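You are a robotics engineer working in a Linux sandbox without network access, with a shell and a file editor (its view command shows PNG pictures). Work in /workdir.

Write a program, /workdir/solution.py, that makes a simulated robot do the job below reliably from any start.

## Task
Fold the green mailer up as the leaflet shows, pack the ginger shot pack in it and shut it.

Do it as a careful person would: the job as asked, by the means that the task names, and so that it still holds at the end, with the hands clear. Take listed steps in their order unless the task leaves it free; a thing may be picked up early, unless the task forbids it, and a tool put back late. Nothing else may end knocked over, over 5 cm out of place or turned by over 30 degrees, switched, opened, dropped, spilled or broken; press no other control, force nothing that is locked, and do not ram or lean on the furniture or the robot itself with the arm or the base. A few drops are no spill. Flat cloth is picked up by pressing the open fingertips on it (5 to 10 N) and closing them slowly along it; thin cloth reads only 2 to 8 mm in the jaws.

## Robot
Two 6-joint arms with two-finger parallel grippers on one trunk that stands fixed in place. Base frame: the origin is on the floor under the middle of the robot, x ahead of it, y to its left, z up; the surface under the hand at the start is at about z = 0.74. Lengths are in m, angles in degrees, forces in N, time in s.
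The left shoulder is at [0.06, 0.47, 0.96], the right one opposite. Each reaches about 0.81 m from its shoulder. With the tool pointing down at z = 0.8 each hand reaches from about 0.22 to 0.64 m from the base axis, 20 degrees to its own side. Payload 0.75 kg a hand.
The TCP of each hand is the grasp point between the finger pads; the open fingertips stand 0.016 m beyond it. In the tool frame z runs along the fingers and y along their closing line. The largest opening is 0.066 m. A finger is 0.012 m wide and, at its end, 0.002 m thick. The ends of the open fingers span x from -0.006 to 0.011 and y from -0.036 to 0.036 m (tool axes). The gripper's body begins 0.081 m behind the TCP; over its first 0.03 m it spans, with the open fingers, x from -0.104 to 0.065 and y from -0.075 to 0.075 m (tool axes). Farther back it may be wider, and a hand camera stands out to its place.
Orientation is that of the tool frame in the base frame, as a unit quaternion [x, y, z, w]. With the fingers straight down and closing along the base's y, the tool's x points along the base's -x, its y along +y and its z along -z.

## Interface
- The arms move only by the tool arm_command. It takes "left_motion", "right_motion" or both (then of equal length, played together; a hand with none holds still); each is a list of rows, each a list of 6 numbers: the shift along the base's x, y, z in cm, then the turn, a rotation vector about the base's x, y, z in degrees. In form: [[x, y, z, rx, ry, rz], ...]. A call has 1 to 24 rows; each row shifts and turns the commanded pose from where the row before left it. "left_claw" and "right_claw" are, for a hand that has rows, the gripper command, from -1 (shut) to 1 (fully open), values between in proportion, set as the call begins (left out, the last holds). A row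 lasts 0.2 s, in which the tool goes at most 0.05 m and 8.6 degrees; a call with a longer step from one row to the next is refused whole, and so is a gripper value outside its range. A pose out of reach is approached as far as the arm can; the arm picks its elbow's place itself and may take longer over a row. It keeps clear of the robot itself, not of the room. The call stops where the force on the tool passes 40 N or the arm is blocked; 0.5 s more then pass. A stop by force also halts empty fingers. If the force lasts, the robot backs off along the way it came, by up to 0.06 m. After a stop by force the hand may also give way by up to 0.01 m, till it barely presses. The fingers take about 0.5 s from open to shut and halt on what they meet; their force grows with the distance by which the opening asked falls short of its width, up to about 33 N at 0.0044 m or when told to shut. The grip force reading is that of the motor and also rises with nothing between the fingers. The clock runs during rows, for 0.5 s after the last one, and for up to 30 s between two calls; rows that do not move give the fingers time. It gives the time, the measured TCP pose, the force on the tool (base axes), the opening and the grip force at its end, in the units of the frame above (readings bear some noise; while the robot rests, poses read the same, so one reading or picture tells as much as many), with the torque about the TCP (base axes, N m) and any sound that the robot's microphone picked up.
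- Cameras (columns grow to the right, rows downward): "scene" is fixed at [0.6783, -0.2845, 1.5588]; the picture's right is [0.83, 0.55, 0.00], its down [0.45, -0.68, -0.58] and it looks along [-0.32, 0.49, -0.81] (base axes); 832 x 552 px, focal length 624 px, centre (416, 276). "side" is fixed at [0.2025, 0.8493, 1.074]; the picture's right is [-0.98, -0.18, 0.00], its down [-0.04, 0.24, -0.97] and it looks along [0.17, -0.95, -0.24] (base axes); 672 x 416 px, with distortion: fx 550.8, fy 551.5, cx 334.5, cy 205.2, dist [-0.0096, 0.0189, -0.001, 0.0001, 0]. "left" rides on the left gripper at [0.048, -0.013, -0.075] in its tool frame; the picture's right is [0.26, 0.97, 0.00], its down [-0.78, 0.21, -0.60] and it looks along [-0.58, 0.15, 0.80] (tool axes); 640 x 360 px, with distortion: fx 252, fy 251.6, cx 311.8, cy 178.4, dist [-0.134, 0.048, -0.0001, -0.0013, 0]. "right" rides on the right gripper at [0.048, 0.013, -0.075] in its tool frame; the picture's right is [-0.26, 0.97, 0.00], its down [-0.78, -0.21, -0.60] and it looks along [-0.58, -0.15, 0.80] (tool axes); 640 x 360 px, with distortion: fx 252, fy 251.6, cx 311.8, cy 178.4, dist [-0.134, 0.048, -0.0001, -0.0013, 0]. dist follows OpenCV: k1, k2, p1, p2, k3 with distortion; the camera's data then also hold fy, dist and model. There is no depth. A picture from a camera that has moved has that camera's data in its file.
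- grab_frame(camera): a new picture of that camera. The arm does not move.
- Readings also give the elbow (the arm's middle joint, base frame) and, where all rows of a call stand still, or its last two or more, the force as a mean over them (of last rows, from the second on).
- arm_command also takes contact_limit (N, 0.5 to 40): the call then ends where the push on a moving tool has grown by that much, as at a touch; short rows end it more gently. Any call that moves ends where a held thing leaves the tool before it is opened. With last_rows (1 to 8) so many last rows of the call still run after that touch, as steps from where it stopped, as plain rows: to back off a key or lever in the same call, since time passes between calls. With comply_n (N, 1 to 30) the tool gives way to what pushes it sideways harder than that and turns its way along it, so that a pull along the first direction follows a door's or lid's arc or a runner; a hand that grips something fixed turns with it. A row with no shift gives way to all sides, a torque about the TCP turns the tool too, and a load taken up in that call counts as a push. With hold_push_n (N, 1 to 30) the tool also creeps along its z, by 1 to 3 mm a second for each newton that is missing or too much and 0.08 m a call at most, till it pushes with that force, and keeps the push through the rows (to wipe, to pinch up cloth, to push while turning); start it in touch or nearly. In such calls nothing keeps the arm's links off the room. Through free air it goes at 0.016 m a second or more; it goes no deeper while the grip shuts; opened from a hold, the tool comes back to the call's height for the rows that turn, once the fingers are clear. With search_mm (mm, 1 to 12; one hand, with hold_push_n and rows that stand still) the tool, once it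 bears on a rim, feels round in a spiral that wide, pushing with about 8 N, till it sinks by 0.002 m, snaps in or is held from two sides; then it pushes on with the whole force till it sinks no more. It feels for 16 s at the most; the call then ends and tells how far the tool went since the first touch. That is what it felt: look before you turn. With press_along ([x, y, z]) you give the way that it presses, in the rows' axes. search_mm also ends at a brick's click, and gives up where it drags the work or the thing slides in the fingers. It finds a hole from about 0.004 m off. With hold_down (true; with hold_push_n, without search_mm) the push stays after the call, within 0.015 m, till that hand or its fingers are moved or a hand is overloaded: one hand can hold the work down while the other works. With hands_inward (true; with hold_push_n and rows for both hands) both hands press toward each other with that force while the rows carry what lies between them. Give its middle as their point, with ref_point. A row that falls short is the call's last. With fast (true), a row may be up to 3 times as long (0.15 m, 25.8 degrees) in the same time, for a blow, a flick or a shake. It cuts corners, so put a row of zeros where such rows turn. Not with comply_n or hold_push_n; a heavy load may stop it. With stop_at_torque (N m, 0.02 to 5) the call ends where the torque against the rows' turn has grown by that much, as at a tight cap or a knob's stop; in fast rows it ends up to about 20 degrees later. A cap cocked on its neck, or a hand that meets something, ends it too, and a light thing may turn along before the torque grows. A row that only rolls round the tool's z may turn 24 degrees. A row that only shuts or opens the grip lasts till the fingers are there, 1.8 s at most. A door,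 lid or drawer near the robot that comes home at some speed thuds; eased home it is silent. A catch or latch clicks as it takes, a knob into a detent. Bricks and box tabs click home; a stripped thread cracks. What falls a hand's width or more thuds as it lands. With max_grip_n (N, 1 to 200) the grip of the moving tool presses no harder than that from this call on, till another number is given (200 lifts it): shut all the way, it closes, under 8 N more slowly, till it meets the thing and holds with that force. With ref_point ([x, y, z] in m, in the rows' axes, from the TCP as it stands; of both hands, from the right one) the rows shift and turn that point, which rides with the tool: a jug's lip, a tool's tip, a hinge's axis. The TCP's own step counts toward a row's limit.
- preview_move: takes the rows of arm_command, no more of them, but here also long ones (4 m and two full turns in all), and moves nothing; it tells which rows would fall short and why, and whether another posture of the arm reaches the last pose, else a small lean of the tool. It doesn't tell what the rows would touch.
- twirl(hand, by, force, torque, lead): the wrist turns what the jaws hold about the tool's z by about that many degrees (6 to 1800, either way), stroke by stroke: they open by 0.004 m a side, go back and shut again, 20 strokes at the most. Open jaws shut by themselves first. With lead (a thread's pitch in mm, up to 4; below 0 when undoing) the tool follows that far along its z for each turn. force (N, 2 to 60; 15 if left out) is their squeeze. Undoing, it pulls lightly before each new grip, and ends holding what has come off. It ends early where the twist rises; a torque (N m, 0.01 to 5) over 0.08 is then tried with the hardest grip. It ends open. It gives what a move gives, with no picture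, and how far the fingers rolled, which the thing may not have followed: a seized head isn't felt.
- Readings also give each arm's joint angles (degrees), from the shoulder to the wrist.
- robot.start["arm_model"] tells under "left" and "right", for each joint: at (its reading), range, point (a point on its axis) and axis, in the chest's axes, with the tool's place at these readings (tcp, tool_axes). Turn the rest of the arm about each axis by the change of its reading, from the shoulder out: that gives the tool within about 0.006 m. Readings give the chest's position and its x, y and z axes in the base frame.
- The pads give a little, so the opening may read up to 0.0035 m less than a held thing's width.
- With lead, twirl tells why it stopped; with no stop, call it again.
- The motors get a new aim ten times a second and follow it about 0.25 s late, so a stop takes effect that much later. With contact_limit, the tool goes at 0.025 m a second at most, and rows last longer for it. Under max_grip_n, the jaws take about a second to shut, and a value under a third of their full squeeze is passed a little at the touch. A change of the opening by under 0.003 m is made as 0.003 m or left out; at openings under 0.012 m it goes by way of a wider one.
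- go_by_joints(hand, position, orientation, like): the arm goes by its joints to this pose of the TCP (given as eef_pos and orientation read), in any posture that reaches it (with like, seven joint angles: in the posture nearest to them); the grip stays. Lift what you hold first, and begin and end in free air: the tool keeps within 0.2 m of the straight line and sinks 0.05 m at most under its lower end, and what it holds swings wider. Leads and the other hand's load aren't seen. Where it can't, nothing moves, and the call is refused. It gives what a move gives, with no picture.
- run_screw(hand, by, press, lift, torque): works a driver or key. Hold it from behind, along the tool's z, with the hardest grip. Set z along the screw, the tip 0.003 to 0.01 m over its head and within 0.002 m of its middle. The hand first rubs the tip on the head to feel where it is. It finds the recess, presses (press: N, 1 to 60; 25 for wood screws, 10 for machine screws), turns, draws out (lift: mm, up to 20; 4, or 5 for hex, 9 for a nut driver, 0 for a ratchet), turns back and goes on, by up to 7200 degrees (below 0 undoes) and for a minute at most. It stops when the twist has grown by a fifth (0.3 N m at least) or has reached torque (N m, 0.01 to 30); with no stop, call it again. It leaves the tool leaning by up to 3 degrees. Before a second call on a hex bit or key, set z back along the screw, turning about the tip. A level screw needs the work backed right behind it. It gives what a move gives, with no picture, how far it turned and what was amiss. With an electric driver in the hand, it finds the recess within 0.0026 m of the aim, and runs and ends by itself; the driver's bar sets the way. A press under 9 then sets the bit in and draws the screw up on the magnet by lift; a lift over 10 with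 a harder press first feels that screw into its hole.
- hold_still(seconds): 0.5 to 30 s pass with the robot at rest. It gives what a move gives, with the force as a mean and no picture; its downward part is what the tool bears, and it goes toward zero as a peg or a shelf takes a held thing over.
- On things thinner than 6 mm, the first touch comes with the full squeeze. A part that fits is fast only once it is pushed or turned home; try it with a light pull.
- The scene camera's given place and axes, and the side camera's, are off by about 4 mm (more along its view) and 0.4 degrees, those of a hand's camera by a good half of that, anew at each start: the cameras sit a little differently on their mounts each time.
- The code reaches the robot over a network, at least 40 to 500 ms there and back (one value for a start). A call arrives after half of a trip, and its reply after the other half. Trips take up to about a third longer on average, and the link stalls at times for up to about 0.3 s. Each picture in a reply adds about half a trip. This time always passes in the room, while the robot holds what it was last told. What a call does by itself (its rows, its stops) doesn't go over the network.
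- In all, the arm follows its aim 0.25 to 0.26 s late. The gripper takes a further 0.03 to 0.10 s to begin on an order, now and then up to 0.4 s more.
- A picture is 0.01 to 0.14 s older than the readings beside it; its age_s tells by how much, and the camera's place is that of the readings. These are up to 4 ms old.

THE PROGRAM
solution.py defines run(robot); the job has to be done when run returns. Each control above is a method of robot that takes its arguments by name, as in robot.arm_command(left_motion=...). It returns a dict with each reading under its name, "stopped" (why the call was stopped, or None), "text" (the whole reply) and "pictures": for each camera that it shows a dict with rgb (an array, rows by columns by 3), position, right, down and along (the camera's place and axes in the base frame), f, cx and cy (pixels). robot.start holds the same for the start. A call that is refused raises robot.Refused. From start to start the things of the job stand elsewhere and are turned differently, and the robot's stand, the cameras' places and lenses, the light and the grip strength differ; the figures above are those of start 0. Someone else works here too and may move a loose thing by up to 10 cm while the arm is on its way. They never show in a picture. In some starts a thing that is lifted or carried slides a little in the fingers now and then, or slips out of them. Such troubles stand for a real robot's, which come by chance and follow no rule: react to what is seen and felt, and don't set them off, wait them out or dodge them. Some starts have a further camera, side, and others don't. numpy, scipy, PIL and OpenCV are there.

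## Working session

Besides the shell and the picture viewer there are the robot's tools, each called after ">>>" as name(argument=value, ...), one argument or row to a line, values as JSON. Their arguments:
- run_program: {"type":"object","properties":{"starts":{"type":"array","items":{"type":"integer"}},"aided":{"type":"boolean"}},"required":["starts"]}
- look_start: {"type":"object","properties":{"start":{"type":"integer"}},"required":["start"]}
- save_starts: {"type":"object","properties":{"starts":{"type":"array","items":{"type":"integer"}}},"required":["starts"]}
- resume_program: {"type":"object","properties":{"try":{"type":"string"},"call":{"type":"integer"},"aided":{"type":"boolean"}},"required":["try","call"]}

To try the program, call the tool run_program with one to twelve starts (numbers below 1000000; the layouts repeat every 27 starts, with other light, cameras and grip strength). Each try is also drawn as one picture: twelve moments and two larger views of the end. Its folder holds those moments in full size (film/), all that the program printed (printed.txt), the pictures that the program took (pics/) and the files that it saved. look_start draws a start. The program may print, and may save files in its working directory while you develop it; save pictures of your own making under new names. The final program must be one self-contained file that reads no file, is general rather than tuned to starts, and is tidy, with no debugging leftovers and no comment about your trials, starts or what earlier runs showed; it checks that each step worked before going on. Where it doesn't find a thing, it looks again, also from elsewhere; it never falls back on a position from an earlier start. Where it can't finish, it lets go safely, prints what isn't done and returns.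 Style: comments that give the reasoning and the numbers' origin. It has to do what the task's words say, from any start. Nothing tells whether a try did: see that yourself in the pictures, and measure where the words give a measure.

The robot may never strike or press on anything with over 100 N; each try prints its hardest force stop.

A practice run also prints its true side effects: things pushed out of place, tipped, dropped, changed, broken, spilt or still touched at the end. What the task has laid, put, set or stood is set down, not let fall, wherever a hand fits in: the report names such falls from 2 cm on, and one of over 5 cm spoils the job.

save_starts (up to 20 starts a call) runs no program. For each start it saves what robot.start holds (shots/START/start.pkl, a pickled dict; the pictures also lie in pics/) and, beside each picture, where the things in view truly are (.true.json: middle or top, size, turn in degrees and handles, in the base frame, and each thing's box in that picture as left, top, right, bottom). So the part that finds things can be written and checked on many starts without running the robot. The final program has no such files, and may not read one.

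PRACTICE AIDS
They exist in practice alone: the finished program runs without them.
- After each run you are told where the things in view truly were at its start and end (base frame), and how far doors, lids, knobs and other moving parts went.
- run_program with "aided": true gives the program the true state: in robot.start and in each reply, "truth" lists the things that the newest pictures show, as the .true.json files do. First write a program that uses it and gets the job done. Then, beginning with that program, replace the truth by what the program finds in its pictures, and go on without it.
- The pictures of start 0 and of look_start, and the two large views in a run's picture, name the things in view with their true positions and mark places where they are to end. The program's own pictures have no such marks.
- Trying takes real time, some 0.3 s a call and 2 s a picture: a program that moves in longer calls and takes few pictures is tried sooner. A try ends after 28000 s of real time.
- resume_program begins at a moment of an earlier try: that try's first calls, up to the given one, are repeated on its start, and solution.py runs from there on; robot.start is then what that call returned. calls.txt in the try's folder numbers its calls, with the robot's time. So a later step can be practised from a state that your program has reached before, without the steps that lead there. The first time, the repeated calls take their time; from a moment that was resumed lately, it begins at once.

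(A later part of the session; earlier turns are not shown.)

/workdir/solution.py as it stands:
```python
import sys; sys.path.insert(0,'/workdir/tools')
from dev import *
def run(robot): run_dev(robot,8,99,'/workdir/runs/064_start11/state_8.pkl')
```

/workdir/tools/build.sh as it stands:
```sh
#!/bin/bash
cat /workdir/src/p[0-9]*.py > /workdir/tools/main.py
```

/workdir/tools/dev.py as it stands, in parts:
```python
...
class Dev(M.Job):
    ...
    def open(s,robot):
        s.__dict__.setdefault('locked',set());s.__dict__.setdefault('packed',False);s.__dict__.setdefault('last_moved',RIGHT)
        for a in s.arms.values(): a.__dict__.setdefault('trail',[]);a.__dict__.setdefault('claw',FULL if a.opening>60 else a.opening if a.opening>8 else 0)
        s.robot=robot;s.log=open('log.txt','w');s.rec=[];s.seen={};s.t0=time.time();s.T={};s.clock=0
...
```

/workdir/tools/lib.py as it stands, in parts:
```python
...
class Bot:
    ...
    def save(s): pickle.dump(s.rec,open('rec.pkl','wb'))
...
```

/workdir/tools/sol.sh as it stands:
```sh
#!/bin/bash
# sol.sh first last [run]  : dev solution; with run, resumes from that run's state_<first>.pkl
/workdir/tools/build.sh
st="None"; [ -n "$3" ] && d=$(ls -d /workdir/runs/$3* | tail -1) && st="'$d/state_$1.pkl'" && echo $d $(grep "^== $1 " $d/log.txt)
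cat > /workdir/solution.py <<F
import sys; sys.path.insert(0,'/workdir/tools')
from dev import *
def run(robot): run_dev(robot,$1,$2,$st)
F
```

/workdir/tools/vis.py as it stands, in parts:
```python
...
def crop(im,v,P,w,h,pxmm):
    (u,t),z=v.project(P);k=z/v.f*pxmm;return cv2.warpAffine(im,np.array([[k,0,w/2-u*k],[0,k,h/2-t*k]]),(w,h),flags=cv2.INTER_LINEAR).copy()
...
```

```bash
cd /workdir; cat > tools/sl.sh <<'E'
#!/bin/bash
# sl.sh run fromstage [maxlines] : short log
d=$(ls -d /workdir/runs/$1* | tail -1)
sed -n "/^== ${2:-0} /,\$p" $d/log.txt | grep -v '^\.' | sed -E 's/ (Lbe|Lfe|Rbe|Rfe|Rtop|Rinner|Ltop|Linner)=[0-9]+\/[0-9]+//g' | cut -c1-150 | head -${3:-100}
E
chmod +x tools/sl.sh; tools/sl.sh 066 8
```

```text
== 8 call 473 clock 0 real 3
PACK 658,-166,0 err 0.7,3.5,0.3
  474 enter:860 r(-9,205,134) e(0,-0,-1) w66/0 | -0,-1,0 front=90 back=89 Lbe=89 Lfe=89 Louter=89 Ltop=88 Linner=92 Rbe=89 Rfe=89 Router=89 Rtop=94 Ri
  479 take_pack:1052 r(308,166,23) e(3,-1,0) w54/8 | -0,-1,0 pack(304,-168,18,90,t0) inhand(6,-2,2)
TOOK 660,-167,-180 err 1.0,0.6,-0.3 w 54.0 lean 32 beyond 2.9
  480 put_pack_in:1637 r(305,167,44) e(0,-0,-1) w54/9 | -0,-1,0 pack(302,-169,38,90,t0) inhand(6,-2,3)
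  482 put_pack_in:1638 r(-12,0,89) e(-2,3,-3) w54/9 | -0,-1,0 pack(-9,-4,85,0,t17) inhand(6,-1,1)
  483 put_pack_in:1640 r(-8,-0,41) e(-2,2,-3) w54/9 | 0,-1,0 pack(-6,-4,38,0,t17) inhand(6,-1,1)
  484 set_down:1626 r(-1,-1,36) e(2,1,5) w54/8 | 1,-1,1 lid=-3 pack(-0,-1,32,-2,t17) inhand(5,-1,1)
  485 release_pack:1136 r(0,-2,36) e(3,1,4) w61/0 | -1,-1,1 lid=-5 pack(4,-1,21,-2,t0) inhand(12,1,10)
  486 set_down:1628 r(-17,-1,87) e(-1,1,-3) w61/0 | -3,-2,1 lid=-1 pack(4,-1,21,-2,t0)
L 490 put_pack_in:1646 353,-0,1 err -1.3,-0.1,0.1 doubt 0.011
  491 put_pack_in:1661 r(-15,150,101) e(1,0,1) w66/0 | -1,-0,0
L 496 stand_by:1814 352,0,1 err -0.4,-0.6,0.4 doubt 0.014
== 9 call 496 clock 1006 real 52
L 501 hold_tuck:1670 352,1,1 err -0.1,-1.2,0.4 doubt 0.016
L 508 hold_tuck:1677 353,1,1 err -0.4,-0.6,0.1 doubt 0.010
  509 enter:860 l(-5,208,130) e(-0,3,-5) w36/0 | -0,-1,0
  512 squeeze_wing:1694 l(43,69,118) e(-2,-3,-0) w36/0 | -0,-1,0 Lwing=107
  513 squeeze_wing:1696 l(46,49,117) e(-1,-1,-1) w27/0 | -0,-1,-0 Lwing=143
  514 squeeze_wing:1697 l(52,49,117) e(-2,-1,-1) w5/32 | -1,-1,1 Lwing=172
  516 release_wing:1702 l(53,49,117) e(-1,-1,-1) w50/0 | -1,-2,1 Lwing=137
  517 release_wing:1703 l(54,124,123) e(0,-1,-0) w50/0 | -1,-2,1 Lwing=102
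L 525 stand_by:1814 353,1,2 err -0.4,-0.9,0.1 doubt 0.018
== 10 call 525 clock 1059 real 134
L 530 hold_tuck:1670 353,-0,2 err -0.4,-0.1,0.3 doubt 0.012 Lwing=99/102
  534 hold_tuck:1676 l(56,-10,141) e(1,-2,-1) w2/33 | 1,-0,-1 pack(4,-2,21,-2,t0)
L 537 hold_tuck:1677 354,1,1 err -0.2,-1.4,-0.0 doubt 0.012 Lwing=100/102
  541 squeeze_wing:1694 r(43,70,118) e(-2,-1,0) w36/1 | -0,-1,-0 Rwing=111
  542 squeeze_wing:1696 r(46,49,119) e(-1,-1,1) w27/0 | 0,-2,0 Rwing=149
  543 squeeze_wing:1697 r(50,48,118) e(-4,-2,0) w6/33 | 0,-1,0 Rwing=172
  546 release_tuck:1682 l(55,-1,152) e(-0,-1,2) w33/0 | 1,-0,-0 pack(4,-1,21,-2,t0)
  549 fold_right_wing:1734 l(45,-29,144) e(-0,1,2) w35/0 | 3,1,-1 lid=2 tuck=108 pack(3,-1,21,-1,t0)
  551 fold_right_wing:1738 l(44,159,188) e(-0,-0,-1) w35/0 | 4,1,-1 tuck=63
  552 release_wing:1702 r(55,50,115) e(1,-1,-2) w40/0 | 4,1,-1 lid=-1 Rwing=144
  553 release_wing:1703 r(54,125,123) e(0,-1,0) w40/0 | 4,1,-1 Rwing=104
L 558 stand_by:1814 359,1,0 err -0.6,1.0,0.2 doubt 0.030 lid=1/-1 tuck=61/63
== 11 call 558 clock 1123 real 244
  559 enter:860 r(-11,205,136) e(-0,-0,1) w0/26 | -1,1,0
L 565 shut_lid:1754 358,2,-0 err 0.3,-0.3,0.5 doubt 0.016 lid=1/-1 tuck=65/63
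  569 shut_lid:1758 l(45,-30,143) e(-0,-0,1) w34/0 | 0,-0,0 tuck=111
  571 shut_lid:1759 l(-23,-33,65) e(6,-3,5) w34/5 | 4,-2,-0 back=92 lid=68 tuck=119 pack(4,-1,21,-1,t0)
  572 shut_lid:1760 l(-34,-33,68) e(3,-3,2) w33/0 | 1,-2,-3 lid=72 tuck=101 pack(3,-2,21,-1,t0)
  573 press_lid:1767 l(-40,-32,61) e(4,-2,1) w42/1 | -1,-2,-4 lid=79 tuck=99 pack(3,-1,21,-2,t0)
  574 press_lid:1767 l(-41,-32,53) e(4,-2,1) w42/1 | -1,-2,-4 lid=85 tuck=94
  575 press_lid:1767 l(-43,-30,46) e(3,0,-2) w42/1 | -2,-1,-4 lid=91 tuck=88
L 583 stand_by:1814 356,2,-4 err 0.5,-1.3,-0.1 doubt 0.022 back=89/92 lid=88/91 tuck=90/88
== 12 call 583 clock 1176 real 312
== end call 583 clock 1176 real 312
== end call 583 clock 1176 real 312
```

```bash
cd /workdir; python3 -c "
from PIL import Image
im=Image.open('runs/066_start11/film.png');print(im.size);w,h=im.size;im.crop((0,int(h*0.58),w,h)).resize((w*2//3,int(h*.42*2/3))).save('view/a.png')"; tools/sol.sh -1 99
```

```text
(1280, 1000)
```

View /workdir/view/a.png

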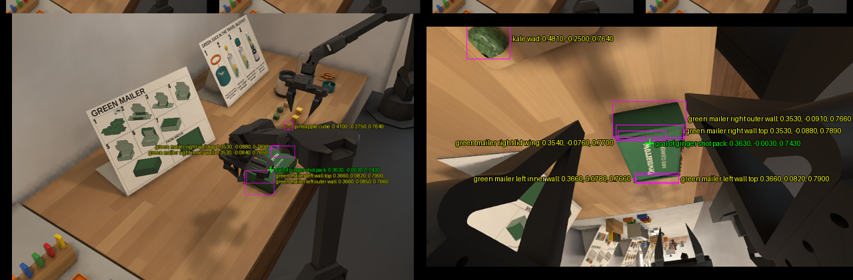

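>>> run_program(
  starts=[19,22,3,5,13,25],
  aided=true,
)

```text
start 19: the program ran to its end; ended at 1133 s after 614 calls; force stops 0; side effects: none; picture: runs/067_start19/film.png
truly, at the start (base frame, m): green mailer middle [0.396, 0.204, 0.741], turned -75.0 degrees; ginger shot pack middle [0.509, -0.064, 0.758], turned 122.0 degrees; green mailer inside top [0.4, 0.205, 0.743], turned -75.0 degrees; green mailer left front ear middle [0.295, 0.287, 0.741], turned to -0.0 degrees (shut 90.0, open 0.0); green mailer front wall middle [0.323, 0.183, 0.741], turned to 0.0 degrees (shut 90.0, open 0.0); green mailer left outer wall middle [0.366, 0.312, 0.741], turned to -0.0 degrees (shut 90.0, open 0.0); green mailer left wall top middle [0.359, 0.338, 0.741], turned to 0.0 degrees (shut 90.0, open 0.0); green mailer left inner wall middle [0.352, 0.364, 0.741], turned to 0.0 degrees (shut 90.0, open 0.0); green mailer left back ear middle [0.44, 0.327, 0.741], turned to 0.0 degrees (shut 90.0, open 0.0); green mailer back wall middle [0.47, 0.224, 0.741], turned to -0.0 degrees (shut 90.0, open 0.0); green mailer right front ear middle [0.352, 0.08, 0.741], turned to -0.0 degrees (shut 90.0, open 0.0); green mailer right outer wall middle [0.426, 0.095, 0.741], turned to 0.0 degrees (shut 90.0, open 0.0); green mailer right wall top middle [0.433, 0.069, 0.741], turned to 0.0 degrees (shut 90.0, open 0.0); green mailer right back ear middle [0.497, 0.12, 0.741], turned to 0.0 degrees (shut 90.0, open 0.0); green mailer left lid wing middle [0.518, 0.335, 0.741], turned to 0.0 degrees (shut 90.0, open 0.0); green mailer lid middle [0.542, 0.244, 0.741], turned to -0.0 degrees (shut 90.0, open 0.0)
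truly, at the end (base frame, m): green mailer middle [0.35, 0.017, 0.741], turned -94.0 degrees; ginger shot pack middle [0.349, 0.014, 0.761], turned 87.0 degrees; green mailer inside top [0.354, 0.017, 0.743], turned -94.0 degrees; pineapple cube middle [0.41, -0.225, 0.764], turned -111.0 degrees; green mailer left wall top middle [0.355, 0.102, 0.789], turned to 91.2 degrees (shut 90.0, open 0.0); green mailer right wall top middle [0.345, -0.068, 0.789], turned to 92.2 degrees (shut 90.0, open 0.0); pineapple cube middle [0.405, -0.285, 0.764], turned -97.0 degrees; green mailer left outer wall middle [0.355, 0.105, 0.766], turned to 89.4 degrees (shut 90.0, open 0.0); green mailer left front ear middle [0.325, 0.104, 0.764], turned to 89.4 degrees (shut 90.0, open 0.0); green mailer right outer wall middle [0.344, -0.071, 0.766], turned to 89.4 degrees (shut 90.0, open 0.0); green mailer left inner wall middle [0.355, 0.098, 0.766], turned to 88.0 degrees (shut 90.0, open 0.0); green mailer right inner wall middle [0.345, -0.064, 0.766], turned to 86.9 degrees (shut 90.0, open 0.0); green mailer left lid wing middle [0.355, 0.091, 0.77], turned to 101.5 degrees (shut 90.0, open 0.0); green mailer right back ear middle [0.374, -0.07, 0.764], turned to 89.5 degrees (shut 90.0, open 0.0); green mailer right front ear middle [0.315, -0.066, 0.764], turned to 89.4 degrees (shut 90.0, open 0.0); green mailer right lid wing middle [0.345, -0.056, 0.77], turned to 103.4 degrees (shut 90.0, open 0.0)
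truly, parts that move: green mailer left front ear turns from 90 (shut) to 0 (open) degrees: -0 at the start, -12.9 to 142.6 on the way, 89.4 at the end; green mailer front wall turns from 90 (shut) to 0 (open) degrees: 0 at the start, 0 to 140.7 on the way, 89.3 at the end; green mailer left outer wall turns from 90 (shut) to 0 (open) degrees: -0 at the start, -0 to 90.6 on the way, 89.4 at the end; green mailer left wall top turns from 90 (shut) to 0 (open) degrees: 0 at the start, 0 to 99.3 on the way, 91.2 at the end; green mailer left inner wall turns from 90 (shut) to 0 (open) degrees: 0 at the start, 0 to 108.8 on the way, 88 at the end; green mailer left back ear turns from 90 (shut) to 0 (open) degrees: 0 at the start, -16.3 to 148.6 on the way, 89.5 at the end; green mailer back wall turns from 90 (shut) to 0 (open) degrees: -0 at the start, -0 to 143.5 on the way, 91.2 at the end; green mailer right front ear turns from 90 (shut) to 0 (open) degrees: -0 at the start, -12.9 to 145.9 on the way, 89.4 at the end

start 22: the program ran to its end; ended at 835 s after 536 calls; force stops 0; side effects: none; picture: runs/067_start22/film.png
truly, at the start (base frame, m): green mailer middle [0.4, 0.157, 0.741], turned -63.0 degrees; ginger shot pack middle [0.391, -0.134, 0.758], turned -171.0 degrees; green mailer inside top [0.404, 0.158, 0.743], turned -63.0 degrees; green mailer left back ear middle [0.419, 0.286, 0.741], turned to 0.0 degrees (shut 90.0, open 0.0); green mailer left outer wall middle [0.35, 0.257, 0.741], turned to -0.0 degrees (shut 90.0, open 0.0); green mailer left wall top middle [0.337, 0.282, 0.741], turned to 0.0 degrees (shut 90.0, open 0.0); green mailer left inner wall middle [0.325, 0.306, 0.741], turned to 0.0 degrees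 (shut 90.0, open 0.0); green mailer left lid wing middle [0.494, 0.309, 0.741], turned to 0.0 degrees (shut 90.0, open 0.0); green mailer back wall middle [0.469, 0.191, 0.741], turned to -0.0 degrees (shut 90.0, open 0.0); green mailer left front ear middle [0.285, 0.219, 0.741], turned to -0.0 degrees (shut 90.0, open 0.0); green mailer lid middle [0.535, 0.225, 0.741], turned to -0.0 degrees (shut 90.0, open 0.0); green mailer front wall middle [0.332, 0.122, 0.741], turned to 0.0 degrees (shut 90.0, open 0.0); green mailer right front ear middle [0.381, 0.027, 0.741], turned to -0.0 degrees (shut 90.0, open 0.0); green mailer tuck flap middle [0.599, 0.256, 0.741], turned to 0.0 degrees (shut 90.0, open 0.0); green mailer right back ear middle [0.515, 0.094, 0.741], turned to 0.0 degrees (shut 90.0, open 0.0); green mailer right lid wing middle [0.579, 0.141, 0.741], turned to 0.0 degrees (shut 90.0, open 0.0)
truly, at the end (base frame, m): green mailer middle [0.394, 0.075, 0.742], turned -49.0 degrees; ginger shot pack middle [0.299, -0.198, 0.758], turned -105.0 degrees; green mailer inside top [0.397, 0.078, 0.743], turned -49.0 degrees; green mailer right front ear middle [0.409, -0.055, 0.742], turned to 0.0 degrees (shut 90.0, open 0.0); green mailer left lid wing middle [0.446, 0.247, 0.742], turned to 0.0 degrees (shut 90.0, open 0.0); green mailer left back ear middle [0.379, 0.206, 0.742], turned to 0.1 degrees (shut 90.0, open 0.0); kale wad middle [0.431, -0.25, 0.764], turned -85.0 degrees; pineapple cube middle [0.36, -0.275, 0.764], turned -111.0 degrees; green mailer left inner wall middle [0.283, 0.2, 0.742], turned to -0.0 degrees (shut 90.0, open 0.0); green mailer left wall top middle [0.301, 0.18, 0.742], turned to 0.2 degrees (shut 90.0, open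 0.0); green mailer right wall top middle [0.486, -0.03, 0.742], turned to 0.1 degrees (shut 90.0, open 0.0); green mailer right inner wall middle [0.504, -0.05, 0.742], turned to -0.0 degrees (shut 90.0, open 0.0); green mailer left outer wall middle [0.319, 0.16, 0.742], turned to 0.3 degrees (shut 90.0, open 0.0); green mailer right outer wall middle [0.468, -0.009, 0.742], turned to 0.1 degrees (shut 90.0, open 0.0); green mailer front wall middle [0.337, 0.025, 0.742], turned to 0.0 degrees (shut 90.0, open 0.0); kale wad middle [0.427, -0.307, 0.764], turned -98.0 degrees
truly, parts that move: green mailer left back ear turns from 90 (shut) to 0 (open) degrees: 0 at the start, 0 to 0.1 on the way, 0.1 at the end; green mailer left outer wall turns from 90 (shut) to 0 (open) degrees: -0 at the start, -0 to 0.3 on the way, 0.3 at the end; green mailer left wall top turns from 90 (shut) to 0 (open) degrees: 0 at the start, 0 to 0.3 on the way, 0.2 at the end; green mailer left inner wall turns from 90 (shut) to 0 (open) degrees: 0 at the start, 0 to 0 on the way, -0 at the end; green mailer left lid wing turns from 90 (shut) to 0 (open) degrees: 0 at the start, 0 to 0 on the way, 0 at the end; green mailer back wall turns from 90 (shut) to 0 (open) degrees: -0 at the start, -0 to -0 on the way, 0 at the end; green mailer left front ear turns from 90 (shut) to 0 (open) degrees: -0 at the start, -0 to -0 on the way, 0 at the end; green mailer lid turns from 90 (shut) to 0 (open) degrees: -0 at the start, -0 to -0 on the way, -0 at the end
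While folding the front wall: the front wall does not come off the table.
While folding the front wall: the front wall does not come off the table.
While folding the front wall: the front wall does not come off the table.
While folding the front wall: the front wall does not come off the table.

start 3: the program ran to its end; ended at 1451 s after 695 calls; force stops 0; side effects: none; picture: runs/067_start3/film.png
truly, at the start (base frame, m): green mailer middle [0.289, -0.012, 0.741], turned -79.0 degrees; ginger shot pack middle [0.495, -0.179, 0.758], turned -51.0 degrees; green mailer inside top [0.293, -0.012, 0.743], turned -79.0 degrees; kale wad middle [0.431, -0.3, 0.764], turned -85.0 degrees; kale wad middle [0.427, -0.357, 0.764], turned -98.0 degrees; pineapple cube middle [0.36, -0.325, 0.764], turned -111.0 degrees; kale wad middle [0.435, -0.415, 0.764], turned -110.0 degrees; pineapple cube middle [0.355, -0.385, 0.764], turned -97.0 degrees; small chopping board middle [0.395, -0.385, 0.746], turned -90.0 degrees; pineapple cube middle [0.363, -0.447, 0.764], turned -95.0 degrees; ginger nub middle [0.431, -0.47, 0.763], turned -82.0 degrees; green mailer left outer wall middle [0.268, 0.098, 0.741], turned to -0.0 degrees (shut 90.0, open 0.0); green mailer left wall top middle [0.263, 0.125, 0.741], turned to 0.0 degrees (shut 90.0, open 0.0); green mailer left back ear middle [0.343, 0.107, 0.741], turned to 0.0 degrees (shut 90.0, open 0.0); green mailer back wall middle [0.364, 0.002, 0.741], turned to -0.0 degrees (shut 90.0, open 0.0); green mailer left front ear middle [0.195, 0.079, 0.741], turned to -0.0 degrees (shut 90.0, open 0.0)
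truly, at the end (base frame, m): green mailer middle [0.358, 0.005, 0.741], turned -95.0 degrees; ginger shot pack middle [0.361, 0.005, 0.761], turned 85.0 degrees; green mailer inside top [0.362, 0.005, 0.743], turned -95.0 degrees; green mailer left wall top middle [0.365, 0.09, 0.79], turned to 86.4 degrees (shut 90.0, open 0.0); green mailer right wall top middle [0.35, -0.079, 0.789], turned to 93.1 degrees (shut 90.0, open 0.0); pineapple cube middle [0.36, -0.325, 0.764], turned -111.0 degrees; green mailer left outer wall middle [0.365, 0.094, 0.766], turned to 89.4 degrees (shut 90.0, open 0.0); green mailer left front ear middle [0.335, 0.093, 0.764], turned to 89.4 degrees (shut 90.0, open 0.0); kale wad middle [0.431, -0.3, 0.764], turned -85.0 degrees; green mailer right outer wall middle [0.35, -0.083, 0.766], turned to 89.4 degrees (shut 90.0, open 0.0); green mailer left inner wall middle [0.365, 0.087, 0.766], turned to 92.7 degrees (shut 90.0, open 0.0); green mailer left lid wing middle [0.364, 0.079, 0.77], turned to 102.1 degrees (shut 90.0, open 0.0); green mailer right back ear middle [0.38, -0.082, 0.764], turned to 89.5 degrees (shut 90.0, open 0.0); green mailer right inner wall middle [0.351, -0.076, 0.766], turned to 86.0 degrees (shut 90.0, open 0.0); green mailer left back ear middle [0.394, 0.088, 0.764], turned to 89.4 degrees (shut 90.0, open 0.0); green mailer right front ear middle [0.32, -0.077, 0.764], turned to 89.4 degrees (shut 90.0, open 0.0)
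truly, parts that move: green mailer left outer wall turns from 90 (shut) to 0 (open) degrees: -0 at the start, -0 to 90.6 on the way, 89.4 at the end; green mailer left wall top turns from 90 (shut) to 0 (open) degrees: 0 at the start, 0 to 99.9 on the way, 86.4 at the end; green mailer left back ear turns from 90 (shut) to 0 (open) degrees: 0 at the start, -15 to 147.4 on the way, 89.4 at the end; green mailer back wall turns from 90 (shut) to 0 (open) degrees: -0 at the start, -0 to 143.2 on the way, 91.2 at the end; green mailer left front ear turns from 90 (shut) to 0 (open) degrees: -0 at the start, -10.2 to 145.3 on the way, 89.4 at the end; green mailer right inner wall turns from 90 (shut) to 0 (open) degrees: 0 at the start, 0 to 108.8 on the way, 86 at the end; green mailer right wall top turns from 90 (shut) to 0 (open) degrees: 0 at the start, -0.2 to 98.9 on the way, 93.1 at the end; green mailer right outer wall turns from 90 (shut) to 0 (open) degrees: 0 at the start, -0.1 to 90.6 on the way, 89.4 at the end
While folding the left wing: the mailer is not seen as it should be.
While folding the left wing: the mailer is not seen as it should be.

start 5: the program ran to its end; ended at 1162 s after 602 calls; force stops 0; side effects: none; picture: runs/067_start5/film.png
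truly, at the start (base frame, m): green mailer middle [0.391, -0.025, 0.741], turned -89.0 degrees; ginger shot pack middle [0.603, -0.212, 0.758], turned -118.0 degrees; green mailer inside top [0.395, -0.024, 0.743], turned -89.0 degrees; green mailer left front ear middle [0.314, 0.081, 0.741], turned to -0.0 degrees (shut 90.0, open 0.0); green mailer left outer wall middle [0.389, 0.088, 0.741], turned to -0.0 degrees (shut 90.0, open 0.0); green mailer left wall top middle [0.388, 0.115, 0.741], turned to 0.0 degrees (shut 90.0, open 0.0); green mailer left inner wall middle [0.387, 0.142, 0.741], turned to 0.0 degrees (shut 90.0, open 0.0); green mailer front wall middle [0.315, -0.026, 0.741], turned to 0.0 degrees (shut 90.0, open 0.0); green mailer left back ear middle [0.464, 0.085, 0.741], turned to 0.0 degrees (shut 90.0, open 0.0); green mailer back wall middle [0.468, -0.023, 0.741], turned to -0.0 degrees (shut 90.0, open 0.0); green mailer right inner wall middle [0.395, -0.191, 0.741], turned to 0.0 degrees (shut 90.0, open 0.0); green mailer right wall top middle [0.394, -0.164, 0.741], turned to 0.0 degrees (shut 90.0, open 0.0); green mailer right front ear middle [0.318, -0.134, 0.741], turned to -0.0 degrees (shut 90.0, open 0.0); pineapple cube middle [0.41, -0.375, 0.764], turned -111.0 degrees; green mailer right outer wall middle [0.394, -0.137, 0.741], turned to 0.0 degrees (shut 90.0, open 0.0); green mailer left lid wing middle [0.542, 0.073, 0.741], turned to 0.0 degrees (shut 90.0, open 0.0)
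truly, at the end (base frame, m): green mailer middle [0.354, 0.008, 0.741], turned -92.0 degrees; ginger shot pack middle [0.358, 0.005, 0.761], turned -93.0 degrees; green mailer inside top [0.358, 0.008, 0.743], turned -92.0 degrees; green mailer left wall top middle [0.357, 0.093, 0.789], turned to 94.1 degrees (shut 90.0, open 0.0); green mailer right wall top middle [0.35, -0.077, 0.789], turned to 89.9 degrees (shut 90.0, open 0.0); green mailer left outer wall middle [0.357, 0.097, 0.766], turned to 89.4 degrees (shut 90.0, open 0.0); green mailer right outer wall middle [0.35, -0.08, 0.766], turned to 89.4 degrees (shut 90.0, open 0.0); green mailer left front ear middle [0.327, 0.094, 0.764], turned to 89.4 degrees (shut 90.0, open 0.0); green mailer left inner wall middle [0.357, 0.09, 0.765], turned to 85.1 degrees (shut 90.0, open 0.0); green mailer right inner wall middle [0.35, -0.073, 0.766], turned to 89.2 degrees (shut 90.0, open 0.0); green mailer right front ear middle [0.32, -0.076, 0.764], turned to 89.4 degrees (shut 90.0, open 0.0); green mailer left lid wing middle [0.356, 0.082, 0.77], turned to 102.1 degrees (shut 90.0, open 0.0); green mailer right back ear middle [0.38, -0.078, 0.764], turned to 89.5 degrees (shut 90.0, open 0.0); green mailer left back ear middle [0.386, 0.092, 0.764], turned to 89.5 degrees (shut 90.0, open 0.0); green mailer right lid wing middle [0.351, -0.065, 0.77], turned to 103.4 degrees (shut 90.0, open 0.0); pineapple cube middle [0.41, -0.375, 0.764], turned -111.0 degrees
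truly, parts that move: green mailer left front ear turns from 90 (shut) to 0 (open) degrees: -0 at the start, -11.8 to 147.1 on the way, 89.4 at the end; green mailer left outer wall turns from 90 (shut) to 0 (open) degrees: -0 at the start, -0 to 90.6 on the way, 89.4 at the end; green mailer left wall top turns from 90 (shut) to 0 (open) degrees: 0 at the start, 0 to 99.8 on the way, 94.1 at the end; green mailer left inner wall turns from 90 (shut) to 0 (open) degrees: 0 at the start, 0 to 100.2 on the way, 85.1 at the end; green mailer front wall turns from 90 (shut) to 0 (open) degrees: 0 at the start, 0 to 140.2 on the way, 89.1 at the end; green mailer left back ear turns from 90 (shut) to 0 (open) degrees: 0 at the start, -17.8 to 147.4 on the way, 89.5 at the end; green mailer back wall turns from 90 (shut) to 0 (open) degrees: -0 at the start, -0 to 144.1 on the way, 91.4 at the end; green mailer right inner wall turns from 90 (shut) to 0 (open) degrees: 0 at the start, 0 to 108.8 on the way, 89.2 at the end

start 13: the program ran to its end; ended at 1331 s after 742 calls; force stops 0; side effects: none; picture: runs/067_start13/film.png
truly, at the start (base frame, m): green mailer middle [0.339, 0.064, 0.741], turned -103.0 degrees; ginger shot pack middle [0.548, -0.167, 0.758], turned -60.0 degrees; green mailer inside top [0.343, 0.063, 0.743], turned -103.0 degrees; green mailer right inner wall middle [0.303, -0.099, 0.741], turned to 0.0 degrees (shut 90.0, open 0.0); green mailer left front ear middle [0.289, 0.185, 0.741], turned to -0.0 degrees (shut 90.0, open 0.0); green mailer left outer wall middle [0.364, 0.174, 0.741], turned to -0.0 degrees (shut 90.0, open 0.0); green mailer right wall top middle [0.309, -0.073, 0.741], turned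 to 0.0 degrees (shut 90.0, open 0.0); green mailer left wall top middle [0.37, 0.2, 0.741], turned to 0.0 degrees (shut 90.0, open 0.0); pineapple cube middle [0.36, -0.325, 0.764], turned -111.0 degrees; green mailer front wall middle [0.265, 0.08, 0.741], turned to 0.0 degrees (shut 90.0, open 0.0); green mailer right outer wall middle [0.315, -0.046, 0.741], turned to 0.0 degrees (shut 90.0, open 0.0); green mailer left inner wall middle [0.375, 0.227, 0.741], turned to 0.0 degrees (shut 90.0, open 0.0); green mailer right back ear middle [0.389, -0.057, 0.741], turned to 0.0 degrees (shut 90.0, open 0.0); kale wad middle [0.431, -0.3, 0.764], turned -85.0 degrees; green mailer left back ear middle [0.436, 0.153, 0.741], turned to 0.0 degrees (shut 90.0, open 0.0); green mailer right front ear middle [0.243, -0.025, 0.741], turned to -0.0 degrees (shut 90.0, open 0.0)
truly, at the end (base frame, m): green mailer middle [0.355, 0.003, 0.741], turned -96.0 degrees; ginger shot pack middle [0.358, 0.0, 0.761], turned -96.0 degrees; green mailer inside top [0.359, 0.003, 0.743], turned -96.0 degrees; green mailer left wall top middle [0.364, 0.088, 0.789], turned to 90.8 degrees (shut 90.0, open 0.0); green mailer right wall top middle [0.346, -0.082, 0.789], turned to 90.6 degrees (shut 90.0, open 0.0); green mailer right outer wall middle [0.346, -0.085, 0.766], turned to 89.4 degrees (shut 90.0, open 0.0); green mailer left outer wall middle [0.364, 0.091, 0.766], turned to 89.4 degrees (shut 90.0, open 0.0); pineapple cube middle [0.36, -0.325, 0.764], turned -111.0 degrees; green mailer left front ear middle [0.334, 0.091, 0.764], turned to 89.4 degrees (shut 90.0, open 0.0); green mailer right back ear middle [0.375, -0.085, 0.764], turned to 89.5 degrees (shut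 90.0, open 0.0); green mailer left inner wall middle [0.363, 0.084, 0.766], turned to 88.3 degrees (shut 90.0, open 0.0); kale wad middle [0.431, -0.3, 0.764], turned -85.0 degrees; green mailer right inner wall middle [0.347, -0.078, 0.766], turned to 88.6 degrees (shut 90.0, open 0.0); green mailer left lid wing middle [0.363, 0.076, 0.77], turned to 101.5 degrees (shut 90.0, open 0.0); green mailer right lid wing middle [0.347, -0.07, 0.77], turned to 103.4 degrees (shut 90.0, open 0.0); green mailer right front ear middle [0.316, -0.079, 0.764], turned to 89.4 degrees (shut 90.0, open 0.0)
truly, parts that move: green mailer right inner wall turns from 90 (shut) to 0 (open) degrees: 0 at the start, 0 to 108 on the way, 88.6 at the end; green mailer left front ear turns from 90 (shut) to 0 (open) degrees: -0 at the start, -8.3 to 144.8 on the way, 89.4 at the end; green mailer left outer wall turns from 90 (shut) to 0 (open) degrees: -0 at the start, -0 to 90.6 on the way, 89.4 at the end; green mailer right wall top turns from 90 (shut) to 0 (open) degrees: 0 at the start, -0.2 to 98.5 on the way, 90.6 at the end; green mailer left wall top turns from 90 (shut) to 0 (open) degrees: 0 at the start, 0 to 99.9 on the way, 90.8 at the end; green mailer front wall turns from 90 (shut) to 0 (open) degrees: 0 at the start, 0 to 138.5 on the way, 89.1 at the end; green mailer right outer wall turns from 90 (shut) to 0 (open) degrees: 0 at the start, 0 to 90.6 on the way, 89.4 at the end; green mailer left inner wall turns from 90 (shut) to 0 (open) degrees: 0 at the start, 0 to 109.9 on the way, 88.3 at the end
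While folding the front wall: the front wall does not come off the table.

start 25: the program ran to its end; ended at 700 s after 342 calls; force stops 0; side effects: none; picture: runs/067_start25/film.png
truly, at the start (base frame, m): green mailer middle [0.284, 0.126, 0.741], turned -80.0 degrees; ginger shot pack middle [0.513, -0.018, 0.758], turned 21.0 degrees; green mailer inside top [0.288, 0.127, 0.743], turned -80.0 degrees; green mailer left back ear middle [0.339, 0.246, 0.741], turned to 0.0 degrees (shut 90.0, open 0.0); green mailer left lid wing middle [0.418, 0.246, 0.741], turned to 0.0 degrees (shut 90.0, open 0.0); green mailer left wall top middle [0.259, 0.264, 0.741], turned to 0.0 degrees (shut 90.0, open 0.0); green mailer left outer wall middle [0.264, 0.237, 0.741], turned to -0.0 degrees (shut 90.0, open 0.0); green mailer left inner wall middle [0.254, 0.29, 0.741], turned to 0.0 degrees (shut 90.0, open 0.0); green mailer right inner wall middle [0.314, -0.038, 0.741], turned to 0.0 degrees (shut 90.0, open 0.0); green mailer right wall top middle [0.309, -0.011, 0.741], turned to 0.0 degrees (shut 90.0, open 0.0); green mailer back wall middle [0.36, 0.14, 0.741], turned to -0.0 degrees (shut 90.0, open 0.0); green mailer right outer wall middle [0.304, 0.016, 0.741], turned to 0.0 degrees (shut 90.0, open 0.0); green mailer right back ear middle [0.378, 0.034, 0.741], turned to 0.0 degrees (shut 90.0, open 0.0); green mailer lid middle [0.433, 0.154, 0.741], turned to -0.0 degrees (shut 90.0, open 0.0); green mailer left front ear middle [0.191, 0.219, 0.741], turned to -0.0 degrees (shut 90.0, open 0.0); green mailer right front ear middle [0.23, 0.007, 0.741], turned to -0.0 degrees (shut 90.0, open 0.0)
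truly, at the end (base frame, m): green mailer middle [0.355, 0.078, 0.742], turned -59.0 degrees; ginger shot pack middle [0.563, -0.196, 0.758], turned 75.0 degrees; green mailer inside top [0.358, 0.08, 0.743], turned -59.0 degrees; green mailer left lid wing middle [0.403, 0.217, 0.8], turned to -1.3 degrees (shut 90.0, open 0.0); green mailer right front ear middle [0.356, -0.047, 0.762], turned to -5.3 degrees (shut 90.0, open 0.0); pineapple cube middle [0.36, -0.225, 0.764], turned -111.0 degrees; green mailer left back ear middle [0.363, 0.208, 0.746], turned to 0.8 degrees (shut 90.0, open 0.0); kale wad middle [0.431, -0.2, 0.764], turned -85.0 degrees; green mailer left inner wall middle [0.268, 0.22, 0.742], turned to -0.0 degrees (shut 90.0, open 0.0); green mailer left wall top middle [0.282, 0.197, 0.742], turned to 0.2 degrees (shut 90.0, open 0.0); green mailer tuck flap middle [0.466, 0.145, 0.868], turned to 0.4 degrees (shut 90.0, open 0.0); green mailer right inner wall middle [0.441, -0.065, 0.742], turned to 0.2 degrees (shut 90.0, open 0.0); green mailer right wall top middle [0.427, -0.042, 0.742], turned to 0.2 degrees (shut 90.0, open 0.0); green mailer left outer wall middle [0.296, 0.174, 0.742], turned to 0.3 degrees (shut 90.0, open 0.0); green mailer right outer wall middle [0.413, -0.019, 0.742], turned to -0.5 degrees (shut 90.0, open 0.0); kale wad middle [0.427, -0.257, 0.764], turned -98.0 degrees
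truly, parts that move: green mailer left back ear turns from 90 (shut) to 0 (open) degrees: 0 at the start, 0 to 0.9 on the way, 0.8 at the end; green mailer left lid wing turns from 90 (shut) to 0 (open) degrees: 0 at the start, -8.3 to 7.7 on the way, -1.3 at the end; green mailer left wall top turns from 90 (shut) to 0 (open) degrees: 0 at the start, 0 to 0.2 on the way, 0.2 at the end; green mailer left outer wall turns from 90 (shut) to 0 (open) degrees: -0 at the start, -0 to 0.3 on the way, 0.3 at the end; green mailer left inner wall turns from 90 (shut) to 0 (open) degrees: 0 at the start, 0 to 0 on the way, -0 at the end; green mailer right inner wall turns from 90 (shut) to 0 (open) degrees: 0 at the start, 0 to 0.5 on the way, 0.2 at the end; green mailer right wall top turns from 90 (shut) to 0 (open) degrees: 0 at the start, -0.2 to 0.3 on the way, 0.2 at the end; green mailer back wall turns from 90 (shut) to 0 (open) degrees: -0 at the start, -0.1 to 78.7 on the way, -0 at the end
While folding the back wall: the left hand has not got to where it was sent.
While folding the back wall: the left hand has not got to where it was sent.
```

```bash
cd /workdir; for s in 22 13; do echo "## $s"; sed -n '/^== 1 /,/^== 2 /p' runs/067_start$s/log.txt | cut -c1-130 | head -42; done; grep CAL -A2 runs/067_start22/log.txt
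```

```text
## 22
== 1 call 108 clock 184 real 168
PACK 301,-196,-104 err 1.3,-2.2,0.8
. 109 enter:860 r(-123,163,135) e(1,-0,-0) w66/0 | 1,0,0
. 110 enter:861 r(-108,75,81) e(2,0,1) w66/0 | 1,0,0
. 112 enter:860 l(108,173,134) e(1,-2,-1) w0/26 | 1,0,0
. 113 enter:861 l(27,-12,79) e(2,-1,-3) w0/25 | 1,0,0
L 116 hold_down:1292 383,83,34 err 0.2,1.2,0.1 doubt 0.004
. 117 hold_down:1293 l(25,-12,26) e(1,-1,3) w0/26 | 0,1,0
. 118 hold_down:1294 l(23,-8,8) e(-1,3,-2) w0/26 | 0,1,0
. 119 hold_down:1295 l(23,-8,5) e(-1,2,-1) w0/26 | 0,1,0
. 120 fold_front:1319 l(23,-8,5) e(-1,2,-1) w0/25 | 0,1,0
L 123 fold_front:1320 383,83,34 err 0.2,1.1,0.0 doubt 0.002
. 124 catch:1224 r(-90,30,51) e(-1,-1,-0) w66/0 | 0,1,-0
. 125 catch:1225 r(-88,29,23) e(-0,-2,2) w66/0 | 0,1,-0
. 126 catch:1226 r(-83,29,11) e(-1,-2,-0) w66/0 | 0,1,0
. 127 catch:1227 r(-81,31,6) e(-4,0,0) w66/1 | -0,1,-0
. 128 catch:1228 r(-67,32,6) e(0,1,1) w66/2 | -0,1,-0
  129 lift:1240 r(-46,39,46) e(11,8,11) w66/0 | -0,1,0
. 130 lift:1241 r(-77,33,17) e(-0,3,-1) w66/0 | -1,1,0
. 131 raise_edge:1310 r(-92,29,62) e(-0,-1,-0) w66/0 | -1,1,0
L 134 raise_edge:1311 382,83,34 err 0.1,0.8,0.2 doubt 0.001 front=0/0
. 135 catch:1224 r(-91,30,51) e(-2,-1,0) w66/0 | 0,1,0
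. 136 catch:1225 r(-88,29,21) e(-1,-2,0) w66/0 | 0,1,0
. 137 catch:1226 r(-82,30,11) e(0,-0,0) w66/0 | 0,1,0
. 138 catch:1227 r(-80,31,6) e(-3,0,0) w66/2 | -0,1,0
. 139 catch:1228 r(-67,31,7) e(1,1,1) w66/2 | -0,1,0
  140 lift:1240 r(-45,39,43) e(12,9,8) w66/0 | 1,0,1
. 141 lift:1241 r(-75,30,18) e(1,-0,1) w66/0 | 1,0,1
. 142 raise_edge:1310 r(-90,32,62) e(1,2,-1) w66/0 | 1,0,1
L 145 raise_edge:1311 383,83,35 err 0.1,0.6,0.1 doubt 0.001 front=0/0
. 146 catch:1224 r(-89,29,50) e(0,-2,-1) w66/0 | 0,1,0
. 147 catch:1225 r(-86,29,24) e(1,-1,3) w66/0 | 0,1,0
. 148 catch:1226 r(-84,30,9) e(-2,-0,-2) w66/0 | -0,1,-0
  149 catch:1227 r(-82,31,6) e(-5,0,-0) w66/2 | -0,0,0
. 150 catch:1228 r(-67,32,6) e(0,2,1) w66/2 | -0,0,0
  151 lift:1240 r(-49,38,42) e(8,7,6) w66/0 | -0,0,0
. 152 lift:1241 r(-76,33,17) e(-0,2,-0) w66/0 | -0,0,0
. 153 raise_edge:1310 r(-92,30,61) e(-1,-1,-1) w66/0 | -0,0,0
L 156 raise_edge:1311 383,82,35 err -0.0,0.8,-0.0 doubt 0.002 front=0/0
. 157 catch:1224 r(-92,30,48) e(-2,-1,-3) w66/0 | -0,1,-0
. 158 catch:1225 r(-90,31,19) e(-3,1,-1) w66/0 | -0,1,0
. 159 catch:1226 r(-83,31,10) e(-1,1,-0) w66/0 | -0,1,0
## 13
== 1 call 117 clock 208 real 192
PACK 534,-182,-0 err -0.9,0.5,-0.4
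. 118 enter:860 r(-110,174,135) e(-1,0,0) w66/0 | 0,0,-0
. 119 enter:861 r(-110,75,79) e(-0,0,-1) w66/0 | 0,-0,-0
. 121 enter:860 l(94,181,137) e(2,-3,2) w0/25 | 0,-0,-0
. 122 enter:861 l(26,-10,82) e(1,0,-1) w0/26 | 0,0,0
L 125 hold_down:1292 339,73,29 err -0.2,0.9,0.1 doubt 0.003
. 126 hold_down:1293 l(24,-11,23) e(-0,-1,0) w0/26 | -0,1,0
. 127 hold_down:1294 l(24,-11,11) e(-0,-1,1) w0/26 | -0,1,0
. 128 hold_down:1295 l(24,-11,6) e(-1,-1,0) w0/26 | 0,1,0
. 129 fold_front:1319 l(24,-11,6) e(-1,-1,0) w0/26 | 0,1,0
L 132 fold_front:1320 339,74,29 err -0.0,0.5,0.1 doubt 0.003
. 133 catch:1224 r(-89,30,52) e(1,-0,1) w66/0 | -0,0,0
. 134 catch:1225 r(-88,30,21) e(-0,-1,1) w66/0 | -0,0,0
. 135 catch:1226 r(-83,31,10) e(-1,1,-1) w66/0 | -0,0,-0
. 136 catch:1227 r(-81,31,6) e(-4,0,1) w66/1 | -0,1,-0
. 137 catch:1228 r(-67,31,7) e(1,1,1) w66/1 | -1,0,-0
  138 lift:1240 r(-44,38,42) e(13,7,7) w66/0 | 0,1,0
. 139 lift:1241 r(-76,30,18) e(-0,-1,1) w66/0 | -0,1,0
. 140 raise_edge:1310 r(-89,30,64) e(1,-1,1) w66/0 | -0,1,0
L 143 raise_edge:1311 339,74,29 err -0.2,0.5,0.0 doubt 0.002 front=-0/0
. 144 catch:1224 r(-90,31,50) e(-1,0,-1) w66/0 | -0,0,0
. 145 catch:1225 r(-88,29,22) e(-0,-1,1) w66/0 | -0,0,0
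. 146 catch:1226 r(-83,30,11) e(-1,-0,-0) w66/0 | -0,0,0
. 147 catch:1227 r(-80,31,7) e(-3,1,1) w66/0 | -0,0,0
. 148 catch:1228 r(-67,33,6) e(1,2,1) w66/1 | -0,0,0
  149 lift:1240 r(-43,41,40) e(13,11,6) w66/0 | 2,-0,1
. 150 lift:1241 r(-75,32,18) e(1,1,1) w66/0 | 2,-0,1
. 151 raise_edge:1310 r(-89,30,63) e(2,-0,1) w66/0 | 2,-0,1
L 154 raise_edge:1311 341,74,30 err -0.1,0.4,0.2 doubt 0.002 front=-0/0
  155 catch:1224 r(-88,29,53) e(2,-2,2) w66/0 | -0,0,0
. 156 catch:1225 r(-89,30,21) e(-1,-0,-0) w66/0 | -0,0,0
. 157 catch:1226 r(-84,32,9) e(-2,1,-1) w66/0 | -0,0,0
. 158 catch:1227 r(-81,32,6) e(-4,1,1) w66/1 | -0,0,0
. 159 catch:1228 r(-67,32,7) e(1,2,1) w66/0 | -0,0,0
  160 lift:1240 r(-46,37,42) e(10,7,7) w66/0 | -0,0,0
. 161 lift:1241 r(-76,31,18) e(0,0,1) w66/0 | -0,0,0
. 162 raise_edge:1310 r(-91,30,62) e(-0,-0,-0) w66/0 | -0,0,0
L 165 raise_edge:1311 341,74,30 err -0.1,0.3,0.1 doubt 0.002 front=-0/0
. 166 catch:1224 r(-91,30,50) e(-1,-0,-1) w66/0 | -0,0,0
. 167 catch:1225 r(-91,31,19) e(-3,1,-2) w66/0 | -0,0,0
. 168 catch:1226 r(-81,30,11) e(0,-0,1) w66/0 | -0,0,-0
CAL 13 misfit 0.44 off -0.3,4.0,0.0 
   left 0.6,-0.6,0.0,-2.4,0.3,-1.3 m 0.3,-0.4,2.5 b -1.5,1.2,-6.0 
   right 0.1,-0.7,0.1,0.3,0.4,-0.0 m 1.8,0.6,-0.4 b 1.5,3.0,-2.5
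--
CAL 30 misfit 0.57 off 0.2,4.4,0.0 
   left 0.6,-0.2,-0.3,-2.4,0.4,-1.3 m 0.4,-0.2,1.9 b -1.8,0.8,-5.4 
   right 0.2,-0.5,-0.0,0.2,0.3,0.0 m 2.1,0.7,-1.3 b 1.4,3.1,-2.2
```

```bash
cd /workdir; tools/sl.sh 067_start25 2 45; echo; tools/sl.sh 067_start3 9 30
```

```text
== 2 call 150 clock 298 real 286
PACK 564,-193,-104 err 0.7,1.5,1.1
L 157 hold_down:1292 350,79,35 err -0.1,-0.5,0.1 doubt 0.007 Lfe=0/-5 Rfe=-0/-5
L 163 start_back:1340 350,80,35 err -0.1,-0.7,0.1 doubt 0.008 Lfe=0/-5 Rfe=-0/-5
  169 lift:1240 l(143,76,64) e(-1,2,-3) w66/0 | -1,-1,0 back=17 lid=16 Lwing=8
  170 lift:1241 l(170,75,27) e(-1,0,-0) w66/0 | -1,-1,0 back=1 lid=1 Lwing=0
L 174 raise_edge:1311 350,79,35 err -0.7,-0.8,0.2 doubt 0.005 back=2/1 Lfe=0/-5 Rfe=-0/-5
  178 start_back:1345 l(24,89,125) e(-1,1,-0) w66/0 | -1,-1,1 back=51 lid=54 Lwing=7
  179 start_back:1349 l(92,80,109) e(-1,1,-0) w66/0 | -1,-1,1 back=33 lid=37 Lwing=4
  180 start_back:1350 l(137,75,84) e(-3,0,-0) w66/0 | -1,-1,1 back=20 lid=24 Lwing=1
  182 lift_off:1298 r(-57,20,87) e(0,-1,1) w66/0 | -4,-1,1
L 187 stand_by:1814 348,77,36 err -0.6,-0.3,-0.1 doubt 0.009 back=23/20 lid=20/24 Lfe=0/-5 Rfe=-0/-5
PACK 565,-193,76 err 1.3,2.3,1.1
  188 enter:860 l(111,172,134) e(-0,-0,-1) w66/0 | -1,-0,-0
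L 194 hold_down:1292 347,77,35 err -0.6,-0.6,0.1 doubt 0.004 Lfe=-0/-5 Rfe=-0/-5
L 200 start_back:1340 348,77,36 err -1.0,-0.6,-0.0 doubt 0.005 Lfe=-0/-5 Rfe=-0/-5
  202 get_under:1266 l(164,73,43) e(-1,-2,0) w66/0 | -1,-1,-0 back=17
  204 start_back:1345 l(26,87,126) e(0,-1,1) w66/0 | -1,-1,-0 back=59 lid=44 Lwing=4
  205 start_back:1349 l(93,77,109) e(0,-1,0) w66/0 | -1,-1,-0 back=36 lid=34
  206 start_back:1350 l(139,73,86) e(-1,-1,1) w66/0 | -1,-1,-0 back=25 lid=24 Lwing=1
  208 lift_off:1298 r(-59,22,88) e(-1,1,1) w66/0 | -3,-2,-0
L 213 stand_by:1814 347,74,36 err -0.5,-0.3,-0.1 doubt 0.009 back=28/25 lid=20/24 Lfe=-0/-5 Rfe=-0/-5
== 3 call 213 clock 413 real 413
PACK 565,-192,-105 err 1.0,2.3,0.4
  214 enter:860 r(-128,161,135) e(-1,0,-0) w0/25 | -0,-0,-0
L 218 hold_down:1292 347,74,36 err 0.0,0.3,-0.2 doubt 0.008 Lfe=-0/-5 Rfe=-1/-5
L 224 fold_back:1357 347,74,36 err -0.4,-0.2,-0.0 doubt 0.008 Lfe=-0/-5 Rfe=-1/-5
  232 fold_back:1365 l(14,4,27) e(-8,-3,6) w0/25 | 4,0,-2 front=55 back=54 lid=138 tuck=-9 Lwing=-4 Rwing=-4
  234 fold_back:1368 l(25,2,36) e(-5,-5,7) w0/26 | 7,-0,-2 front=68 back=44 tuck=-1 Lwing=-6
  235 fold_back:1369 l(91,189,110) e(1,-1,-1) w0/26 | 7,-0,-2 Lwing=-1 Rwing=-1
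  237 leave:864 l(111,171,136) e(-1,-1,1) w0/25 r(-127,159,135) e(1,-1,0) w0/26 | 14,-1,-2
L 241 stand_by:1814 351,77,33 err 3.9,-0.2,0.1 doubt 0.040 back=64/44 lid=50/85 tuck=23/-1 Lbe=-20/0 Lwing=-12/-1 Rbe=-3/0 Rwing=25/-1
PACK 566,-193,-102 err 2.0,1.4,3.0
  242 enter:860 r(-118,166,140) e(2,-1,5) w0/25 | 4,-0,0 lid=85
L 246 hold_down:1292 351,77,33 err 3.4,0.0,-0.4 doubt 0.035 back=65/44 lid=48/85 tuck=24/-1 Lbe=-20/0 Linner=-2/-0 Lwing=-12/-1 Rbe=-18/0 Rtop=1/-0 Rw
  247 hold_down:1293 r(-13,163,22) e(1,2,-0) w0/25 | -0,0,-0
L 252 fold_back:1357 351,77,33 err 0.1,-0.0,-0.1 doubt 0.041 back=66/44 lid=46/85 tuck=26/-1 Lbe=-21/0 Linner=-2/-0 Lwing=-12/-1 Rbe=-18/0 Rtop=5/-0 R
  255 enter:861 l(149,152,220) e(1,1,1) w0/26 | 0,-0,-0 back=32
  260 fold_back:1365 l(10,-1,44) e(-13,-8,23) w0/26 | 4,-1,-1 back=-0 lid=115 tuck=-11
TROUBLE 260 Trouble('the left hand has not got to where it was sent')
  262 back_off:1802 l(138,40,157) e(0,-1,1) w0/26 | 5,-1,-2 back=16 lid=84 tuck=-0
  265 back_off:1804 l(144,41,203) e(1,-0,6) w10/0 | 5,-1,-2
L 277 stand_by:1814 355,78,31 err 0.0,-0.1,-0.2 doubt 0.019 back=27/16 lid=68/84 tuck=29/-0 Lbe=-15/1 Linner=-2/-0 Rbe=-18/0 Rtop=3/-0 Rinner=-2/0 Rwi
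PACK 592,-188,-56 err 28.5,7.3,48.7
  278 enter:860 r(-115,169,135) e(0,-0,0) w0/25 | 0,-0,-0

== 9 call 540 clock 1160 real 1377
L 545 hold_tuck:1670 356,2,1 err 0.1,-1.3,0.1 doubt 0.018 Louter=93/89
  548 hold_tuck:1673 r(56,-9,139) e(1,-1,-3) w2/20 | 3,0,1 pack(5,-0,21,-0,t0)
L 552 hold_tuck:1677 356,2,1 err 3.2,0.6,0.8 doubt 0.200 Louter=93/89
TROUBLE 552 Trouble('the mailer is not seen as it should be')
L 565 stand_by:1814 359,4,1 err -0.3,-1.3,0.2 doubt 0.016 Louter=94/89 Lwing=3/1
  566 enter:860 r(-15,205,135) e(-0,1,-0) w33/0 | -0,-1,0
L 570 hold_tuck:1670 359,4,1 err 0.1,-1.3,0.2 doubt 0.018 Louter=94/89
  573 hold_tuck:1673 r(56,-9,139) e(1,-1,-3) w2/20 | 4,-1,0 pack(5,1,21,-1,t1)
L 577 hold_tuck:1677 359,4,1 err 3.6,-1.7,-0.2 doubt 0.117 Louter=94/89
TROUBLE 577 Trouble('the mailer is not seen as it should be')
  578 back_off:1802 r(54,-8,138) e(-1,-0,-4) w2/20 | 4,-2,-0 back=90
  587 leave:865 l(-5,206,130) e(0,0,-5) w66/0 r(-15,206,134) e(-0,1,-1) w66/0 | 3,-2,-0
L 590 stand_by:1814 362,4,1 err -0.2,-1.5,-0.0 doubt 0.017 Louter=94/89 Lwing=2/1
  591 enter:860 r(-14,204,135) e(1,-0,0) w33/0 | -0,-2,-0
L 595 hold_tuck:1670 363,4,1 err -0.3,-1.5,-0.1 doubt 0.020 Louter=94/89
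  598 hold_tuck:1673 r(55,-9,142) e(0,-1,-0) w2/20 | 3,-0,1 pack(5,0,21,-1,t0)
L 602 hold_tuck:1677 365,6,2 err 0.1,-1.4,-0.2 doubt 0.012 Louter=93/89
  603 enter:860 l(-3,203,133) e(-0,-2,-2) w36/0 | 0,-1,-0
  604 enter:861 l(89,144,114) e(-3,2,-4) w36/0 | 0,-1,-0
  606 squeeze_wing:1694 l(43,71,117) e(-2,-0,-1) w36/1 | -0,-1,-0 Lwing=101
  607 squeeze_wing:1696 l(47,51,117) e(0,1,-1) w28/0 | 0,-1,-0 Lwing=143
  608 squeeze_wing:1697 l(51,50,117) e(-3,0,-1) w5/20 | -1,-2,0 Lwing=172 pack(4,-0,21,0,t0)
  610 release_wing:1702 l(51,50,117) e(-3,-0,-1) w50/0 | -1,-2,1 Lwing=135
  611 release_wing:1703 l(53,125,125) e(-1,-0,2) w50/0 | -1,-2,0 Lwing=102
  612 release_tuck:1681 r(52,-7,142) e(-0,-1,0) w2/20 | 0,-0,0 pack(4,0,21,1,t0)
  613 release_tuck:1682 r(56,-2,158) e(1,-2,8) w33/0 | 1,-0,0
L 619 stand_by:1814 366,7,2 err -0.4,-1.4,-0.1 doubt 0.017 Louter=93/89
== 10 call 619 clock 1291 real 1542
L 624 hold_tuck:1670 366,5,2 err -0.4,0.2,0.2 doubt 0.016
```

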